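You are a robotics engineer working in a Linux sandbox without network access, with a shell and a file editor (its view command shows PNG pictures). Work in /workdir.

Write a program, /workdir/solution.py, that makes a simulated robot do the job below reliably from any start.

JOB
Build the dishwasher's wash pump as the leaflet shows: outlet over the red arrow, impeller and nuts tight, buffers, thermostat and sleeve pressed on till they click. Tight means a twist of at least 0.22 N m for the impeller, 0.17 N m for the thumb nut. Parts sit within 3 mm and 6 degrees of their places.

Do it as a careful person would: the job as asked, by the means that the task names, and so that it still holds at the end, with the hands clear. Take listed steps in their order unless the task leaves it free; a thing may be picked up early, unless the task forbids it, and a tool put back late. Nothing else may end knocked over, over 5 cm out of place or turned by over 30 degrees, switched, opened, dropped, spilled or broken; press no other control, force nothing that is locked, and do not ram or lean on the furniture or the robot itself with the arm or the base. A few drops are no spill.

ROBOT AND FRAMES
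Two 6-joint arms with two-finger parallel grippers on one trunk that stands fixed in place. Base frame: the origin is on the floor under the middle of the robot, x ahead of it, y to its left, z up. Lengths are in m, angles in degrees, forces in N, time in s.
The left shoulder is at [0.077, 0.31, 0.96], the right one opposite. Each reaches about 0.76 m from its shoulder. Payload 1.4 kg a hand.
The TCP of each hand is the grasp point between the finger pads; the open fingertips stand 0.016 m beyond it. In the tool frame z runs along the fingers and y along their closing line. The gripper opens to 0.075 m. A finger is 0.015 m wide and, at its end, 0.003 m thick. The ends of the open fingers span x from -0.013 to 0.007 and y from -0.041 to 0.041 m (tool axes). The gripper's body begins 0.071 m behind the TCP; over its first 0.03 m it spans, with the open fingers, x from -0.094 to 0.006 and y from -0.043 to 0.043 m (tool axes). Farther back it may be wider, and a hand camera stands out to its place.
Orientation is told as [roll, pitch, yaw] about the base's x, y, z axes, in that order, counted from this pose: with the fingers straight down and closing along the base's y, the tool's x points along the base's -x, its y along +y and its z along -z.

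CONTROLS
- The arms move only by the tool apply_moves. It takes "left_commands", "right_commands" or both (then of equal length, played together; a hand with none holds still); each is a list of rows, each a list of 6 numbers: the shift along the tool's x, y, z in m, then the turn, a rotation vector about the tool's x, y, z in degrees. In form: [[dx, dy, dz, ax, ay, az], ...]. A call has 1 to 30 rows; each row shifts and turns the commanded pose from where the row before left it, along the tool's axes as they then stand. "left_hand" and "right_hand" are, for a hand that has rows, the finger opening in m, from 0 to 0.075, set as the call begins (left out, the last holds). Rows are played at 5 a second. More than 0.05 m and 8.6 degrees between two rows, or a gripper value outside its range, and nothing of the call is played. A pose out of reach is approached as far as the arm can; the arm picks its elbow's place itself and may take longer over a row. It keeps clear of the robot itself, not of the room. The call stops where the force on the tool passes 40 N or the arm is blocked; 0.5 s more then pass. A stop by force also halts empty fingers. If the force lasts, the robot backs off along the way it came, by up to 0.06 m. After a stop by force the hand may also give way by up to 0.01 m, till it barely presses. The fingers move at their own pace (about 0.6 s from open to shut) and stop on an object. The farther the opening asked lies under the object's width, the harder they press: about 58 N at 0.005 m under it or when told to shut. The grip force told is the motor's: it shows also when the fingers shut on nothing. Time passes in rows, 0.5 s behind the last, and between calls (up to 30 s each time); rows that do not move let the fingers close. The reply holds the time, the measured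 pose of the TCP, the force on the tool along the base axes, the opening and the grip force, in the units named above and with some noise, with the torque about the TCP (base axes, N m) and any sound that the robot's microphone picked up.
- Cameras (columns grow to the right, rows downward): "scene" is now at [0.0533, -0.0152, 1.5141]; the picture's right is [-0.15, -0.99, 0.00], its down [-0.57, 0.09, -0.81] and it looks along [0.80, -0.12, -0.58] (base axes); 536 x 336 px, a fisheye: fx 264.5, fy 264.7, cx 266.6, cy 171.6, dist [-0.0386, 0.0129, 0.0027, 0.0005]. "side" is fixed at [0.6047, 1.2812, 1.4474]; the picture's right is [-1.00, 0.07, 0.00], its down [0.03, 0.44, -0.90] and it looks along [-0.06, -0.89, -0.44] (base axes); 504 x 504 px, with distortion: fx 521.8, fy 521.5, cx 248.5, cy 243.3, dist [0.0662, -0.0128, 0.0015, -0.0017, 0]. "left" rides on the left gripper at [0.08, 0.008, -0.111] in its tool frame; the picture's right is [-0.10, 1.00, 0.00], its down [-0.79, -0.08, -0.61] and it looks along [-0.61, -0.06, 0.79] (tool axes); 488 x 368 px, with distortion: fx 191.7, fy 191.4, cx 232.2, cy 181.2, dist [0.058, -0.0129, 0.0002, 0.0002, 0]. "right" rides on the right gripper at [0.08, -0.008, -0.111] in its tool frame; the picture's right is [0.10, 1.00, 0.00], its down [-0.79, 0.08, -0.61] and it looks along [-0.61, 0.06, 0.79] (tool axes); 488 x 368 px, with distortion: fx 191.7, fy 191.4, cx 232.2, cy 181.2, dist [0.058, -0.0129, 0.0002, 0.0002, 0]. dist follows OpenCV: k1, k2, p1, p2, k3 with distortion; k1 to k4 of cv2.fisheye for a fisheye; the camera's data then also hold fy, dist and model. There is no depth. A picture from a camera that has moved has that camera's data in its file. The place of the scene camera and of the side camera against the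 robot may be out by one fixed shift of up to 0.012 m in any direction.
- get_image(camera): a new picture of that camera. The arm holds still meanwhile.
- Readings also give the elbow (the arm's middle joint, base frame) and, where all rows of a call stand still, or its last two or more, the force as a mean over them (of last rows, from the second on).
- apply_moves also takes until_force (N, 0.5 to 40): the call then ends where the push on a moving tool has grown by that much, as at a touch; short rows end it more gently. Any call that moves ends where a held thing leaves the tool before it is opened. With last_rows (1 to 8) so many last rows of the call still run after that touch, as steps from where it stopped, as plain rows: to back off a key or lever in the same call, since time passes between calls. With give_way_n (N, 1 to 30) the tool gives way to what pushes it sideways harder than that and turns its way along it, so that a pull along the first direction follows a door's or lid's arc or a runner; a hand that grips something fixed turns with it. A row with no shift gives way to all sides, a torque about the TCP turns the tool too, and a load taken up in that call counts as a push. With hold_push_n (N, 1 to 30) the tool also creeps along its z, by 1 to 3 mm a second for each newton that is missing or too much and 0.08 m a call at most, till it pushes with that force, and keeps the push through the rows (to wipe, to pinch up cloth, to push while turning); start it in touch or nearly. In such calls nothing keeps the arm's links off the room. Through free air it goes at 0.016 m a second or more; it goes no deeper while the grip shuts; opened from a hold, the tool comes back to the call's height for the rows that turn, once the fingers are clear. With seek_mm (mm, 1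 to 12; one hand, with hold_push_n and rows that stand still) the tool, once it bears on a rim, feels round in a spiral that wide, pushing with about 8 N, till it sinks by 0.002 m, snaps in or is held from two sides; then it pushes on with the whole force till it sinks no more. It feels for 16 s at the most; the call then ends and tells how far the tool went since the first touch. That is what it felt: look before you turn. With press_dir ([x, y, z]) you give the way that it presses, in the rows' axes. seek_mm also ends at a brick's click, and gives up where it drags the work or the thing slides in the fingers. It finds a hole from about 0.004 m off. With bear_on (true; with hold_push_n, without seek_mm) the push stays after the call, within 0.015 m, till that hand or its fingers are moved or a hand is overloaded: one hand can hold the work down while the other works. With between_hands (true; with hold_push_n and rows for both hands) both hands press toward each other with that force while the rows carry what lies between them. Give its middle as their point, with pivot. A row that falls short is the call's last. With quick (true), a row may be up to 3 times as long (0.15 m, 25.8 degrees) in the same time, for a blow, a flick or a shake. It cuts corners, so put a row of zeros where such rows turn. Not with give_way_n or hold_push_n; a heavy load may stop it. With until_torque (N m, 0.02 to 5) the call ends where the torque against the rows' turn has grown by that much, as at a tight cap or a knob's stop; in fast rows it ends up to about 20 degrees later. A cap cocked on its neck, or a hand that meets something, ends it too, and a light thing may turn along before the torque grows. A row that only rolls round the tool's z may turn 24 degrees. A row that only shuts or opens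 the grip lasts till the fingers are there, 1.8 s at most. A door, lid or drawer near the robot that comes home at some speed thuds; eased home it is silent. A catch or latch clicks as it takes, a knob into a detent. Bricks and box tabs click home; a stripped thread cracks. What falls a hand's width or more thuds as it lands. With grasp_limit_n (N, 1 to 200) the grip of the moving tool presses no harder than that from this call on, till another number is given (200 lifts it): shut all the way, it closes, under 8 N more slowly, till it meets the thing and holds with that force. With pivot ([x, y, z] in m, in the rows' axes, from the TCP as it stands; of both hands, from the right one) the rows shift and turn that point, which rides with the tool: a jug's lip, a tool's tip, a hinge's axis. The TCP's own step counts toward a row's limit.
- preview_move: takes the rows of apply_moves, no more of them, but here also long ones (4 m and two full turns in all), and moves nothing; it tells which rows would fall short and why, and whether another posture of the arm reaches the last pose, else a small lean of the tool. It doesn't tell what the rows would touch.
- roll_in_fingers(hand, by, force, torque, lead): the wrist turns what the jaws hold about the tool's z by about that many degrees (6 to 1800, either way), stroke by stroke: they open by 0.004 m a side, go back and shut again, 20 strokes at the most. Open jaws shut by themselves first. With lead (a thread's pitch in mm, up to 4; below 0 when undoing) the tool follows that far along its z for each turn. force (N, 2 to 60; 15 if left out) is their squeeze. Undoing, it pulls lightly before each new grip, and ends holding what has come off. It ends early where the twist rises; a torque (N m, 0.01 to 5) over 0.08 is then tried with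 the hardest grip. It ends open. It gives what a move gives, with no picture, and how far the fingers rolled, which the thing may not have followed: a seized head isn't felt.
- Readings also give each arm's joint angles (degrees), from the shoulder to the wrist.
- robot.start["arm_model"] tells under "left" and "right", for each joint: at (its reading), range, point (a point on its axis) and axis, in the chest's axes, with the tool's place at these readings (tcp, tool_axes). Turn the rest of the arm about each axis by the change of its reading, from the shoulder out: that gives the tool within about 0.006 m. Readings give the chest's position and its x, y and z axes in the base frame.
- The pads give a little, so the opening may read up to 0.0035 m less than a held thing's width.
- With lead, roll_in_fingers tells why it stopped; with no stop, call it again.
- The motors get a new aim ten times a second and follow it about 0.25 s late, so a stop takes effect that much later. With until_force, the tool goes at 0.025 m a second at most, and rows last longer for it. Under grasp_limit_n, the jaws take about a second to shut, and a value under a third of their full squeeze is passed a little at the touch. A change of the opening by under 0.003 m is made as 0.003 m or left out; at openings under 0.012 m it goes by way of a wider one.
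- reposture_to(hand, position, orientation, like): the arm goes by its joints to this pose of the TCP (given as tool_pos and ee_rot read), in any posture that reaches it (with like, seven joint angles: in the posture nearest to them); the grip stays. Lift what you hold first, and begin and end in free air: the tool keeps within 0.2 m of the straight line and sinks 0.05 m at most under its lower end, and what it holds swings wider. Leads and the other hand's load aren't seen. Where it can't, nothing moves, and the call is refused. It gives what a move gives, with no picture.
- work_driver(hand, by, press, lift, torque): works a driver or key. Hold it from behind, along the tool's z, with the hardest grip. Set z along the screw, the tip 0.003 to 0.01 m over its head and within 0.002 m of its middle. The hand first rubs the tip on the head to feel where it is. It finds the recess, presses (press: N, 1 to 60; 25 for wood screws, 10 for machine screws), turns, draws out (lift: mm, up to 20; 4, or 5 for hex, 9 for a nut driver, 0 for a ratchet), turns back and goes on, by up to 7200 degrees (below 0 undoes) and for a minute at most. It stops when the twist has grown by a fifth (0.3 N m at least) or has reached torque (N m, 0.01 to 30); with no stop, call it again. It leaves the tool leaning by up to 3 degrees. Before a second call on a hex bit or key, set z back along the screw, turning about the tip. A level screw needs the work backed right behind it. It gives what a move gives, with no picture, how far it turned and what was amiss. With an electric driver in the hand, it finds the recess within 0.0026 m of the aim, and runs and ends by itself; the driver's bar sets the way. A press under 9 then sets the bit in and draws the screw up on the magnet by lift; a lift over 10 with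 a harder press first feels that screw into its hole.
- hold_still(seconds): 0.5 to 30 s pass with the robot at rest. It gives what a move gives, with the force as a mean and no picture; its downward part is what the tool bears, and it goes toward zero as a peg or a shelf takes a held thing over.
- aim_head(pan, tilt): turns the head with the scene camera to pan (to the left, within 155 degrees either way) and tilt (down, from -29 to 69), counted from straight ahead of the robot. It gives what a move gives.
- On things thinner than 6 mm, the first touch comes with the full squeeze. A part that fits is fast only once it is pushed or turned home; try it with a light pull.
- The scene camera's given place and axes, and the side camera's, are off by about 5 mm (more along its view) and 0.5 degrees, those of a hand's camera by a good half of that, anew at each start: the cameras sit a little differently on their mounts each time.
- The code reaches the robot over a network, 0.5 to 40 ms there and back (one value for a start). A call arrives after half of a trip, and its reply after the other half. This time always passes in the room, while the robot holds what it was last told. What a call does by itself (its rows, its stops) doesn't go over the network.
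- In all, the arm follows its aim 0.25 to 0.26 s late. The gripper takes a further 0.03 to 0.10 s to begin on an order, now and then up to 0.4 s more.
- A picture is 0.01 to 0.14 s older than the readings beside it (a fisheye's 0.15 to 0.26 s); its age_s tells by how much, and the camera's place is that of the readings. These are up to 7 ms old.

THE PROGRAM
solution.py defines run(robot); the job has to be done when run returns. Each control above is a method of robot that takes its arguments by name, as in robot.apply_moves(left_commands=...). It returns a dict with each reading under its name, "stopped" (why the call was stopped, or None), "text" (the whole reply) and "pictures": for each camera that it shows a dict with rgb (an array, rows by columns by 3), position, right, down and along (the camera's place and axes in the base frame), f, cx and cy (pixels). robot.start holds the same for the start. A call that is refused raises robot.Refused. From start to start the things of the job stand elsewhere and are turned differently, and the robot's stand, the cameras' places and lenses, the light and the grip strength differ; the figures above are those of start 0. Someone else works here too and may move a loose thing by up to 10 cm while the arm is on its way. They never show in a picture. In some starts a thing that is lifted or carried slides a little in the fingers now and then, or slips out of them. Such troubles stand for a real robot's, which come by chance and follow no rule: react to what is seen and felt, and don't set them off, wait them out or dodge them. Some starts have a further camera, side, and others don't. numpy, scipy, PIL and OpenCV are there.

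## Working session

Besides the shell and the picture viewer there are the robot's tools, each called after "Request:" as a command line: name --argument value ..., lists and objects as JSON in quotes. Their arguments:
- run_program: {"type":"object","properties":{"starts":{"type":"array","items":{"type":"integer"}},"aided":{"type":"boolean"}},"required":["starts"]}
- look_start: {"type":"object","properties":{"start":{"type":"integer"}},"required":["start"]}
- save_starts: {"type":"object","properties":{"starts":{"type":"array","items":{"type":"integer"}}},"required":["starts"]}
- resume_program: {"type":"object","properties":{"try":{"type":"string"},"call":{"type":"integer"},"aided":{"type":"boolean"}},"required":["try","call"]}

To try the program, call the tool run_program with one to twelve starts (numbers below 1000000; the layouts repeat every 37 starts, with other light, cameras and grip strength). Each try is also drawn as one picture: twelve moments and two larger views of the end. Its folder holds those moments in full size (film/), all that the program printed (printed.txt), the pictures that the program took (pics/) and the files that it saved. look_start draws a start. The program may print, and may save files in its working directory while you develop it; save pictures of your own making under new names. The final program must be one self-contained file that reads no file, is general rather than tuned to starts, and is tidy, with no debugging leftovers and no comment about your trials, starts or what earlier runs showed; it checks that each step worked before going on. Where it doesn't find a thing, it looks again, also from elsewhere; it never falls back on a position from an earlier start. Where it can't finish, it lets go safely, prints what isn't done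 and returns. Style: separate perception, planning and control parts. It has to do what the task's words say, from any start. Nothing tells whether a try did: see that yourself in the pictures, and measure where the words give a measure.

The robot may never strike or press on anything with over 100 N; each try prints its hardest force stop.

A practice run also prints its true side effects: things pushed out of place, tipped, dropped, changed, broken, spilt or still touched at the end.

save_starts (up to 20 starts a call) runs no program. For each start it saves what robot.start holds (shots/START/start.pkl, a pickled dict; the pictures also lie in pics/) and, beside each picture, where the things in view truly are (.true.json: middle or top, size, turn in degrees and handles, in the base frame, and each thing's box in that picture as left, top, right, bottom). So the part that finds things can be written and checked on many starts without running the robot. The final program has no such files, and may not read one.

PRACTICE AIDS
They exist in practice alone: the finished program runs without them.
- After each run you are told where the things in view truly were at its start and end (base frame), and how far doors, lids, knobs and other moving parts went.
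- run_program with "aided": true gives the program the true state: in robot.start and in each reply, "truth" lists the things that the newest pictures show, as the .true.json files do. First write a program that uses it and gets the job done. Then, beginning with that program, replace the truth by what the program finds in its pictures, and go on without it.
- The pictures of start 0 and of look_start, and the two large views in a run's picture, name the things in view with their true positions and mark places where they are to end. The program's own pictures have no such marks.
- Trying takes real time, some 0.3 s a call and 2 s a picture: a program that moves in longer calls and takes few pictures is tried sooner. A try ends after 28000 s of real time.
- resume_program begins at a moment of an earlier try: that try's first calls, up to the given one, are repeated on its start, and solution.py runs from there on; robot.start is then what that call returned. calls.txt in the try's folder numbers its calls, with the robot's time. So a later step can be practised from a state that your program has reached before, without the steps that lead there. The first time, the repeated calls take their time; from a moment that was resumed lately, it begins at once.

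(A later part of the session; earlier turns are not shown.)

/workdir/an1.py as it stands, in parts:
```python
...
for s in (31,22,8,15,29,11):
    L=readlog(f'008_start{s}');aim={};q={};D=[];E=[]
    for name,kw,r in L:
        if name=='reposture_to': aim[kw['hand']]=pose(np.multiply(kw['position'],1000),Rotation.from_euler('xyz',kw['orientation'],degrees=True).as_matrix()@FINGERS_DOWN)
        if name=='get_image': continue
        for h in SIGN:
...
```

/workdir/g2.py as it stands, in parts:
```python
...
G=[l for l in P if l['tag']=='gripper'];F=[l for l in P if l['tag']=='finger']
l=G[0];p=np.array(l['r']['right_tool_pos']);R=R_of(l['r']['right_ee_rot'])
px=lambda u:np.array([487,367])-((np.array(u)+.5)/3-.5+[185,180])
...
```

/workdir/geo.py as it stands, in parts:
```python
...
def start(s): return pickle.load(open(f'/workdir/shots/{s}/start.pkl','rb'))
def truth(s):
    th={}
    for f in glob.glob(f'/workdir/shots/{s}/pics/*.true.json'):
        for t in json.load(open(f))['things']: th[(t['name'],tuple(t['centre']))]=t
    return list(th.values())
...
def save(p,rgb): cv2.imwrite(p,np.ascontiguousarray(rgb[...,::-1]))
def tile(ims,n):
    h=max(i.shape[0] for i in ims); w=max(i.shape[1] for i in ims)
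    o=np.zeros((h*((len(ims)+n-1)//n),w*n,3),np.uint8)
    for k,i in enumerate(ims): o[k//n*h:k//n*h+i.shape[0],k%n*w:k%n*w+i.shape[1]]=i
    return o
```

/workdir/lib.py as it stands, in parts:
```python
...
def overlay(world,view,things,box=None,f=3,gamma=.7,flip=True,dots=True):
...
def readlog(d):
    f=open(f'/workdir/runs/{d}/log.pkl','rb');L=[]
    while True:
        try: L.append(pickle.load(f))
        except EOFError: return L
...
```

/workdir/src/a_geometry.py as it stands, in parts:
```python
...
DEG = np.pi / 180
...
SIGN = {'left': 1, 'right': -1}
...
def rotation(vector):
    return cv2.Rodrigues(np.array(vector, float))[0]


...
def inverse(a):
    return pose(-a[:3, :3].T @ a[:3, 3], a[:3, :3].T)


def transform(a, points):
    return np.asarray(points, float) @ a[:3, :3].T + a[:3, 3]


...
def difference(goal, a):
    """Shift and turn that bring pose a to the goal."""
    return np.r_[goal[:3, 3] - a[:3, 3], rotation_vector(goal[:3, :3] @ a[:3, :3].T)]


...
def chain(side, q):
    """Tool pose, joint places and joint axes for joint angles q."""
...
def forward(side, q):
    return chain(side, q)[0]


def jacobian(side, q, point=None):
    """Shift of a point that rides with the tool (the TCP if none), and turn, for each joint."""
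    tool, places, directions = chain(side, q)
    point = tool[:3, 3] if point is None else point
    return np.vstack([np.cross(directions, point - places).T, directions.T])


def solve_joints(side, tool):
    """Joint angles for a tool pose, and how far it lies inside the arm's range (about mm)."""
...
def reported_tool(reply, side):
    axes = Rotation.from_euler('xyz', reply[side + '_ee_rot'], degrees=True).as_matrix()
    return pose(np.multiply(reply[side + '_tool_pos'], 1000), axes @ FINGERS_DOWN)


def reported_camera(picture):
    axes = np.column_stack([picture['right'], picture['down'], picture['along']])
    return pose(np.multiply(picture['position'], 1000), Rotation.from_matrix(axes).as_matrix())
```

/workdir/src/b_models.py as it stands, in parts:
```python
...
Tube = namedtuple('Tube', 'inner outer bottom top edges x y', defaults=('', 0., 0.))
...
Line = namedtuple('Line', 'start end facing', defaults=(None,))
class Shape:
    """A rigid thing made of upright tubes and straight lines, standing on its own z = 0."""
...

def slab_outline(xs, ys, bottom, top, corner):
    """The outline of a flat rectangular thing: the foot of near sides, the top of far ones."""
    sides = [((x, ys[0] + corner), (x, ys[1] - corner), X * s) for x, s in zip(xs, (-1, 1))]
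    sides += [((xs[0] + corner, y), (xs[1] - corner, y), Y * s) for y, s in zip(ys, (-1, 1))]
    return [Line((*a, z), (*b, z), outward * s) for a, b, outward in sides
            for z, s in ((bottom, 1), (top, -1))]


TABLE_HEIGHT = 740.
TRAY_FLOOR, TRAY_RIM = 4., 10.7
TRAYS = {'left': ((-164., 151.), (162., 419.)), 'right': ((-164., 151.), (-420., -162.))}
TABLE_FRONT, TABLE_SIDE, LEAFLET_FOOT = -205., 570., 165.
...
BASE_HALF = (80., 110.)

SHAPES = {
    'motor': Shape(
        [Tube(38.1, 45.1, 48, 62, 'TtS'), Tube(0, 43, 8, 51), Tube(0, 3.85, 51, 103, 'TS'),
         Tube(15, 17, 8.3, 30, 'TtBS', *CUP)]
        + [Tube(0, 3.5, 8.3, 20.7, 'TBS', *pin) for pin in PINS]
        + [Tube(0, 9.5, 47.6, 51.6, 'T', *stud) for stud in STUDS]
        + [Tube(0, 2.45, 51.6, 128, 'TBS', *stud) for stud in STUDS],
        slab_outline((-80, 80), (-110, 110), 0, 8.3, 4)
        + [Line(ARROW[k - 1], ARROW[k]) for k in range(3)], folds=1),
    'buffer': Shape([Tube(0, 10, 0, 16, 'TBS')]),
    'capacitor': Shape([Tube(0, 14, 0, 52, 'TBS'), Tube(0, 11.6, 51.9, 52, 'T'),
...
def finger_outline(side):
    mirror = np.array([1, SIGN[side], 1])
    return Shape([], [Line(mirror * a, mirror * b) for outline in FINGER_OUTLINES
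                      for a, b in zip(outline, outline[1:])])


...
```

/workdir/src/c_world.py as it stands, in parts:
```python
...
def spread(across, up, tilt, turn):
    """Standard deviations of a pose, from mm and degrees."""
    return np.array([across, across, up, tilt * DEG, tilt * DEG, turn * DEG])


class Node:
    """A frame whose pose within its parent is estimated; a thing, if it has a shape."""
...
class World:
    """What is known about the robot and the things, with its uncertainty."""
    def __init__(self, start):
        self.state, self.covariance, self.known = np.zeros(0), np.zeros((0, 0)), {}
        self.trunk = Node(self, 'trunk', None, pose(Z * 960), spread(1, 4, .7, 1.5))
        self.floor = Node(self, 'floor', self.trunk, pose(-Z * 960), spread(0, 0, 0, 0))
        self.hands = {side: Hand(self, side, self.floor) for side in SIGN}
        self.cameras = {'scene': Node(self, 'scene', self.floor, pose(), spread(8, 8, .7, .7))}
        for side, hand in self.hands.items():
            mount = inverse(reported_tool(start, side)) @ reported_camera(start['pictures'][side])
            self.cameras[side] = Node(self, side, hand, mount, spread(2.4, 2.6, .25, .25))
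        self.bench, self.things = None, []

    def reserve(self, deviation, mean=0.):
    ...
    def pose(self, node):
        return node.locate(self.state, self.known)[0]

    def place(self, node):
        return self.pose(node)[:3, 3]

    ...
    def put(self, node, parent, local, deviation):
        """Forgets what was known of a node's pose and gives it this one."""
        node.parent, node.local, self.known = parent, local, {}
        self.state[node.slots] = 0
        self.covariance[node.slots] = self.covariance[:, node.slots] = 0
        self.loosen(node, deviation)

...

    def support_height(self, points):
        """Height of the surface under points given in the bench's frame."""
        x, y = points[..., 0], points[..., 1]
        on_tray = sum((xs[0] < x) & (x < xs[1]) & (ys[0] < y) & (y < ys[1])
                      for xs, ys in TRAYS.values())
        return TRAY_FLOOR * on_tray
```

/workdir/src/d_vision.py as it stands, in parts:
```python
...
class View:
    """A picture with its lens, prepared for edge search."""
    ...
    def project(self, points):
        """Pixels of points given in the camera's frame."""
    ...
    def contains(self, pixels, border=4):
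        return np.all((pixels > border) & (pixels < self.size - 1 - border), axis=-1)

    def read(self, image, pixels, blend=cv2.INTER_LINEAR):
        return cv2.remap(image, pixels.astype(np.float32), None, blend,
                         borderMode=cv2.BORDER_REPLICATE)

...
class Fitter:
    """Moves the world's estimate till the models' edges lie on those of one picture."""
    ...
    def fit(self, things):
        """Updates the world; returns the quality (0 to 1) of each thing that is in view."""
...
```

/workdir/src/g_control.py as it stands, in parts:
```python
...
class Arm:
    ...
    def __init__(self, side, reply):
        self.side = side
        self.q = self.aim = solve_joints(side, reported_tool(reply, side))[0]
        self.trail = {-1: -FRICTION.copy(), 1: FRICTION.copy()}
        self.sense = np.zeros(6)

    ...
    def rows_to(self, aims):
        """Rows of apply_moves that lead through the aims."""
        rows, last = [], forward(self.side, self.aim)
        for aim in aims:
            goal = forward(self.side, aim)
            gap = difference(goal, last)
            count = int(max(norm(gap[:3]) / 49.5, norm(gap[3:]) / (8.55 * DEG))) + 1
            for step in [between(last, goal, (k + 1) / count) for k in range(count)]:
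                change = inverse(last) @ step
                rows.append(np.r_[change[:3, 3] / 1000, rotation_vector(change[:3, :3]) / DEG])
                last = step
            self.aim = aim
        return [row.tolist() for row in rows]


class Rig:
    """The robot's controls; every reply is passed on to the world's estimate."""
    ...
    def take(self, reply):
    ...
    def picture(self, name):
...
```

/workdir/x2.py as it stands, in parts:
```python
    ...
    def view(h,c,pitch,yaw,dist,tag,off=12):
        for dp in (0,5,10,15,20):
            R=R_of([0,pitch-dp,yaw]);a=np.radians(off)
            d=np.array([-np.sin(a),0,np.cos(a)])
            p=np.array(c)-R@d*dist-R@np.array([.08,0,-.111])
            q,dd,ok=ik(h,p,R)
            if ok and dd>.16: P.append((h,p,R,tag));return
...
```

View /workdir/v/a.png

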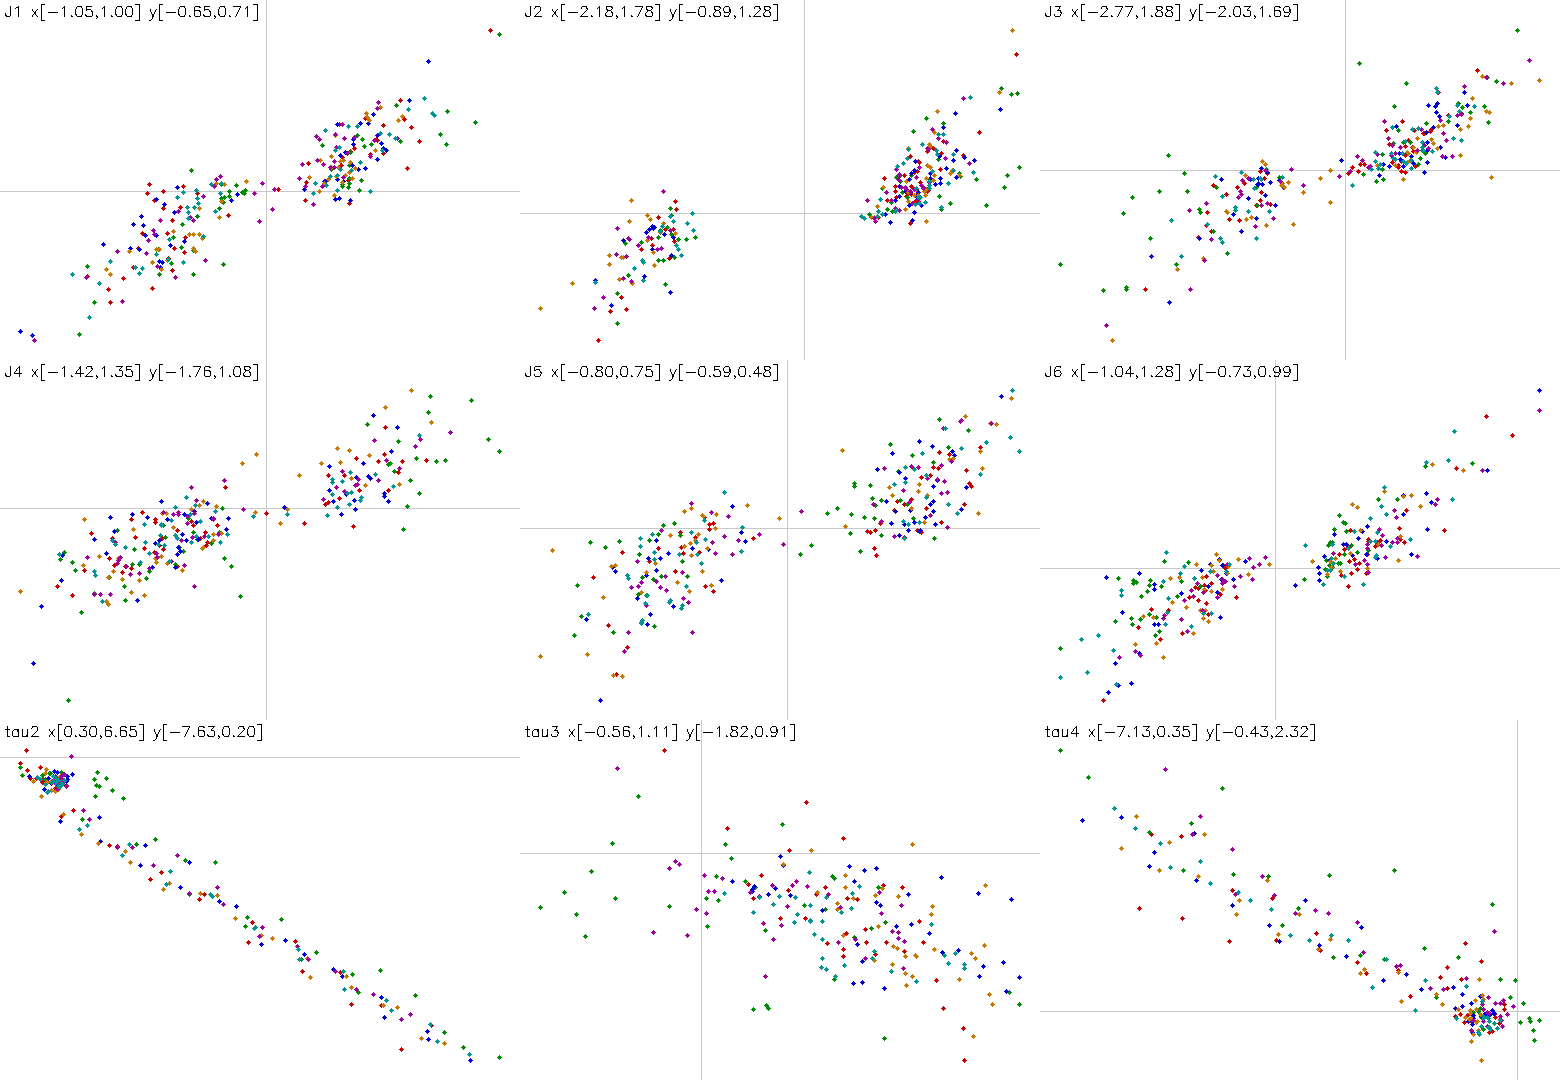

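```bash
cd /workdir; cat > an2.py <<'E'
from lib import *
np.set_printoptions(precision=3)
def q_of(h,j): s=SIGN[h];return np.array([-s*j[0],j[1],j[3]-90,j[4]-90,s*(j[5]-90),s*j[6]])
for s in (31,22,8):
    L=readlog(f'008_start{s}');R=[r for n,kw,r in L if n=='apply_moves' and 'right_commands' not in kw][3:]
    A=np.array([np.r_[np.multiply(r['right_tool_pos'],1000),r['right_ee_rot'],q_of('right',r['right_joint angles']),np.multiply(r['right_elbow'],1000),solve_joints('right',reported_tool(r,'right'))[0]/DEG] for r in R])
    print(len(A),np.diff(A,axis=0).std(0)/1.41,'\n drift',A[-5:].mean(0)-A[:5].mean(0))
    for h in SIGN:
        E=[];last=None
        for n,kw,r in L:
            if n=='get_image':
                if kw['camera']==h:
                    c=reported_camera(r['pictures'][h]);m=inverse(reported_tool(last,h))@c
                continue
            last=r;q=q_of(h,r[h+'_joint angles'])*DEG;T,pl,_=chain(h,q);q2=solve_joints(h,reported_tool(r,h))[0]
            E.append(np.r_[difference(reported_tool(r,h),T)*[1,1,1,57.3,57.3,57.3],np.multiply(r[h+'_elbow'],1000)-pl[2],np.multiply(r['chest position'],1000)-[0,0,960],(q2-q)/DEG])
        print(h,np.mean(E,0),'\n   ',np.std(E,0))
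E
python an2.py
```

```text
43 [0.026 0.033 0.037 0.011 0.011 0.015 0.011 0.015 0.    0.    0.011 0.011 0.    0.    0.    0.008 0.012 0.013 0.016 0.012 0.016] 
 drift [ 0.4    0.76   0.44  -0.1   -0.1    0.2    0.1   -0.2    0.     0.     0.04   0.1    0.     0.     0.     0.174 -0.057 -0.039 -0.026 -0.067  0.021]
left [-0.072 -0.016  0.004  0.011 -0.001  0.004 -0.062  0.077  0.001  0.067  0.104  0.2   -0.008 -0.013  0.016 -0.003  0.012  0.011] 
    [0.237 0.233 0.234 0.048 0.061 0.052 0.301 0.272 0.22  0.082 0.037 0.    0.031 0.062 0.079 0.069 0.048 0.043]
right [-0.215 -0.105 -0.127 -0.026  0.03  -0.007 -0.102  0.018  0.082  0.067  0.104  0.2   -0.002 -0.002  0.036  0.002 -0.023 -0.001] 
    [0.282 0.245 0.249 0.057 0.06  0.051 0.279 0.249 0.277 0.082 0.037 0.    0.037 0.044 0.054 0.052 0.057 0.049]
40 [0.042 0.034 0.019 0.011 0.016 0.016 0.011 0.016 0.019 0.011 0.    0.    0.011 0.135 0.011 0.006 0.018 0.028 0.025 0.012 0.016] 
 drift [ 0.88   1.24   0.3   -0.08  -0.2    0.2    0.1    0.12  -0.3   -0.1    0.     0.     0.02   0.24   0.02   0.153  0.09  -0.214 -0.068 -0.09   0.049]
left [ 0.051 -0.042  0.008 -0.008 -0.019 -0.003 -0.005 -0.045 -0.145 -0.037 -0.013  0.1    0.001 -0.012  0.012 -0.021 -0.012 -0.001] 
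    [0.233 0.229 0.253 0.04  0.065 0.042 0.297 0.249 0.29  0.087 0.041 0.    0.035 0.048 0.066 0.062 0.039 0.039]
right [-0.036  0.033  0.007  0.007  0.006  0.001 -0.078  0.095 -0.059 -0.037 -0.013  0.1   -0.002 -0.001 -0.001  0.004  0.008  0.001] 
    [0.261 0.242 0.276 0.043 0.049 0.047 0.307 0.333 0.273 0.087 0.041 0.    0.032 0.046 0.079 0.063 0.042 0.042]
42 [0.031 0.032 0.025 0.    0.011 0.011 0.011 0.018 0.015 0.011 0.    0.011 0.098 0.022 0.022 0.005 0.014 0.018 0.015 0.002 0.012] 
 drift [-0.44   0.46   0.58   0.    -0.1    0.1    0.1   -0.18   0.12  -0.1    0.     0.1   -0.9    0.2   -0.2    0.084 -0.196  0.144 -0.047  0.012  0.014]
left [ 0.025 -0.056  0.045 -0.026  0.002 -0.009  0.025  0.051 -0.061 -0.039 -0.007  0.2    0.004  0.003 -0.012  0.009 -0.025 -0.01 ] 
    [0.201 0.254 0.212 0.044 0.053 0.044 0.304 0.25  0.243 0.093 0.042 0.    0.036 0.04  0.06  0.065 0.042 0.042]
right [-0.014 -0.002  0.023 -0.004 -0.011 -0.005 -0.029  0.056  0.131 -0.039 -0.007  0.2    0.003 -0.014  0.017 -0.012 -0.012 -0.006] 
    [0.265 0.212 0.225 0.042 0.05  0.049 0.327 0.247 0.312 0.093 0.042 0.    0.032 0.043 0.056 0.06  0.033 0.044]
```

```bash
cd /workdir; python - <<'E'
s=open('src/b_models.py').read()
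a=s.index("TRAYS = {");b=s.index("STUDS = ")
s=s[:a]+'''TRAYS = {'left tray': (-6.5, 290.5, 0), 'right tray': (-6.5, -291., 0)}  # in the bench's frame
TRAY_HALF = (157.5, 129.)
TRAY_OUTLINE = slab_outline(TRAY_HALF, 0, TRAY_RIM, 12)
HOLDER = (-45.5, 31.)  # the thermostat's stand on the right tray
TABLE_FRONT, TABLE_SIDE, LEAFLET_FOOT = -205., 570., 165.

'''+s[b:]
a=s.index("def slab_outline");b=s.index("TABLE_HEIGHT =")
s=s[:a]+'''def slab_outline(half, bottom, top, corner):
    """The outline of a flat rectangular thing: the foot of near sides, the top of far ones."""
    lines = []
    for outward, along in ((X, Y), (-X, Y), (Y, X), (-Y, X)):
        middle, reach = outward * (*half, 0), along * (*half, 0) - along * corner
        lines += [Line(middle - reach + Z * z, middle + reach + Z * z, outward * way)
                  for z, way in ((bottom, 1), (top, -1))]
    return lines


'''+s[b:]
s=s.replace("slab_outline((-80, 80), (-110, 110), 0, 8.3, 4)","slab_outline(BASE_HALF, 0, 8.3, 4)")
s=s.replace("SHAPES = {\n","SHAPES = {\n    'left tray': Shape([Tube(0, 20, TRAY_FLOOR, 12, '', 94.5, -72.5)], TRAY_OUTLINE, folds=1),\n    'right tray': Shape([Tube(4, 7, TRAY_FLOOR, 14, '', *HOLDER)], TRAY_OUTLINE, folds=1),\n")
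s=s.replace("Tube(0, 10, 0, 16, 'TBS')","Tube(0, 10.5, 0, 18, 'TBS')")
open('src/b_models.py','w').write(s)
s=open('src/c_world.py').read()
a=s.index("    def support_height")
s=s[:a]+'''    def add(self, name):
        """A thing that has not been found yet."""
        self.things.append(Node(self, name, None, pose(), np.zeros(6), SHAPES[name]))
        return self.things[-1]

    def tray_margin(self, points):
        """How far points lie inside the outline of the nearest tray."""
        inside = [TRAY_HALF - abs(transform(inverse(self.pose(tray)), points)[..., :2])
                  for tray in self.trays]
        return np.min(inside, axis=-1).max(axis=0)

    def support_height(self, points):
        return TABLE_HEIGHT + TRAY_FLOOR * (self.tray_margin(points) > 0)


'''
s=s.replace("        self.bench, self.things = None, []\n","""        self.bench = Node(self, 'bench', None, pose(), np.zeros(6))
        self.things = []
        self.trays, self.motor = [self.add(name) for name in TRAYS], self.add('motor')
""")
open('src/c_world.py','w').write(s)
s=open('src/a_geometry.py').read()
s=s.replace('''def reported_camera(''','''def reported_joints(reply, side):
    """Joint angles that agree best with both the rounded tool pose and the rounded angles."""
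    a, s = reply[side + '_joint angles'], SIGN[side]
    q = np.array([-s * a[0], a[1], a[3] - 90, a[4] - 90, s * (a[5] - 90), s * a[6]]) * DEG
    weights = np.repeat([.6, 1 / DEG], 3)
    slope = jacobian(side, q) * weights[:, None]
    miss = difference(reported_tool(reply, side), forward(side, q)) * weights
    return q + np.linalg.solve(slope.T @ slope + np.eye(6) / DEG ** 2, slope.T @ miss)


def reported_camera(''')
open('src/a_geometry.py','w').write(s)
s=open('src/g_control.py').read()
s=s.replace("solve_joints(side, reported_tool(reply, side))[0]","reported_joints(reply, side)")
open('src/g_control.py','w').write(s)
E
cat > src/e_find.py <<'E'
def find_bench(world, view, cell=6.):
    """Places the bench, and the trays on it, by the two green patches that the head sees."""
    xs, ys = np.arange(0, 1000, cell), np.arange(-900, 900, cell)
    grid = np.stack(np.meshgrid(xs, ys, TABLE_HEIGHT + TRAY_FLOOR, indexing='ij'), -1)[:, :, 0]
    pixels = view.project(transform(inverse(world.pose(view.camera)), grid))
    red, green, blue = np.moveaxis(view.read(view.rgb, pixels), -1, 0)
    greenness = (green - np.maximum(red, blue)) / (green + 10)
    greenness = np.clip((greenness - .02) / .07, 0, 1) * view.contains(pixels)
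    patch = np.stack(np.meshgrid(np.arange(-45, 46), np.arange(-85, 86), 0, indexing='ij'), -1)
    best, found = .2, None
    for turn in np.arange(-20, 21, 2) * DEG:
        points = patch[:, :, 0] @ rotation(Z * turn) * cell
        trays = sum(np.all(abs(points - middle)[..., :2] < TRAY_HALF, axis=-1)
                    for middle in TRAYS.values())
        score = cv2.filter2D(greenness.astype(np.float32), -1, (trays * 2. - 1) / trays.sum(),
                             borderType=cv2.BORDER_CONSTANT)
        i, j = np.unravel_index(score.argmax(), score.shape)
        if score[i, j] > best:
            best, found = score[i, j], pose((xs[i], ys[j], TABLE_HEIGHT), rotation(Z * turn))
    if found is not None:
        world.put(world.bench, None, found, spread(12, 0, 0, 1.5))
        for tray in world.trays:
            world.put(tray, world.bench, pose(TRAYS[tray.name]), spread(4, .05, .02, .5))
        Fitter(world, view).fit(world.trays)
    return found is not None


E
cat >> lib.py <<'E'
NAMES={'wash motor':'motor','slinger ring':'slinger','housing gasket':'gasket','pump housing':'housing','motor capacitor':'capacitor','thumb nut':'nut','inlet sleeve':'sleeve','rubber buffer':'buffer'}
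def truth_poses(s):
    out=[]
    for t in truth(s%37):
        n=NAMES.get(t['name'],t['name']);c=np.array(t['centre'])*1000;R=rotation(Z*(t['yaw']+90)*DEG)
        if n=='seal plate': c-=R@[10,0,0]
        if n=='housing': c-=R@[10,-7.5,0]
        out.append((n,c,t))
    return out
class Replay:
    def __init__(s,L): s.L=L;s.start=L[0][2]
def replay(d):
    L=readlog(d);w=World(L[0][2]);rig=Rig(Replay(L),w)
    def pics():
        for name,kw,r in L[1:]:
            if name!='get_image': rig.take(r);continue
            rig.robot.get_image=lambda camera:r
            yield kw['camera'],rig.picture(kw['camera'])
    return w,rig,pics()
E
cat > cal1.py <<'E'
from lib import *
ims=[];keep=[]
for d in ['007_start2','007_start3']+[f'008_start{s}' for s in (31,22,8,15,29,11,33,20)]:
    s=int(d.split('start')[1]);w,rig,pics=replay(d);fn={h:Node(w,'f',w.hands[h],pose(),np.zeros(6),finger_outline(h)) for h in SIGN};log=[];t0=time.time()
    for h in SIGN: Fitter(w,View(rig.robot.start['pictures'][h],w.cameras[h])).fit([fn[h]])
    n=0;views=[]
    for h,v in pics:
        F=Fitter(w,v)
        if h=='scene':
            find_bench(w,v);ims.append(overlay(w,v,w.trays,(24,0,512,336),1,flip=False));continue
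        if w.hands[h].opening>70: F.fit([fn[h]])
        q=F.fit(w.trays);n+=1;log.append('/'.join(f'{x:.2f}' for x in q.values()))
        if n<=3: ims.append(overlay(w,v,w.trays,(0,32,488,368),1))
    print(s,w.place(w.bench),log,round(time.time()-t0,1))
save('v/a.png',tile(ims[8:24],4))
E
python cal1.py
```

```text
2 [474.45 -28.74 740.  ] ['0.71', '0.83', '0.67', '0.77', '0.72', '0.67', '0.66/0.40', '0.21/0.71', '0.71/0.54', '0.43', '0.54/0.58', '0.71'] 1.2
3 [564.64  70.54 740.  ] ['0.89', '0.71', '0.83', '0.75', '0.80', '0.68', '0.85/0.61', '0.28/0.75', '0.81/0.59', '0.67'] 1.0
31 [478.11 -29.   740.  ] ['0.91', '0.85', '0.85', '0.76', '0.74', '0.68', '0.83/0.56', '0.52/0.64', '0.92/0.80', '0.79', '0.51/0.64', '0.81/0.83', '0.78', '0.75/0.75'] 1.3
22 [518.51 120.42 740.  ] ['0.71', '0.79', '0.66', '0.78', '0.67', '0.66', '0.56/0.28', '0.27/0.70', '0.67/0.40', '0.44', '0.57/0.33', '0.58/0.77', '0.54', '0.64/0.49'] 1.3
8 [528.08  27.46 740.  ] ['0.80', '0.58/0.83', '0.79', '0.68/0.76', '0.77', '0.70', '0.69/0.58', '0.66/0.66', '0.75/0.56', '0.63', '0.41/0.52', '0.64/0.04', '0.65', '0.77/0.69'] 1.4
15 [578.64 -78.06 740.  ] ['0.81', '0.88', '0.80', '0.78', '0.81', '0.66', '0.69/0.48', '0.46/0.68', '0.79/0.65', '0.74', '0.42/0.56', '0.42/0.65', '0.65', '0.41/0.48'] 1.3
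29 [576.49  68.67 740.  ] ['0.85', '0.41/0.83', '0.78', '0.50/0.75', '0.82', '0.72', '0.78/0.41', '0.49/0.70', '0.74/0.67', '0.68', '0.63/0.67', '0.79/0.13', '0.77', '0.76/0.18'] 1.3
11 [525.42 -18.86 740.  ] ['0.72', '0.12/0.83', '0.71', '0.40/0.72', '0.80', '0.67', '0.59/0.36', '0.46/0.66', '0.74/0.48', '0.54', '0.48/0.46', '0.42/0.56', '0.68', '0.57/0.68'] 1.3
33 [579.49 112.3  740.  ] ['0.87', '0.67', '0.83', '0.11'] 0.6
20 [577.1   73.88 740.  ] ['0.86', '0.34/0.77', '0.85', '0.59'] 0.6
```

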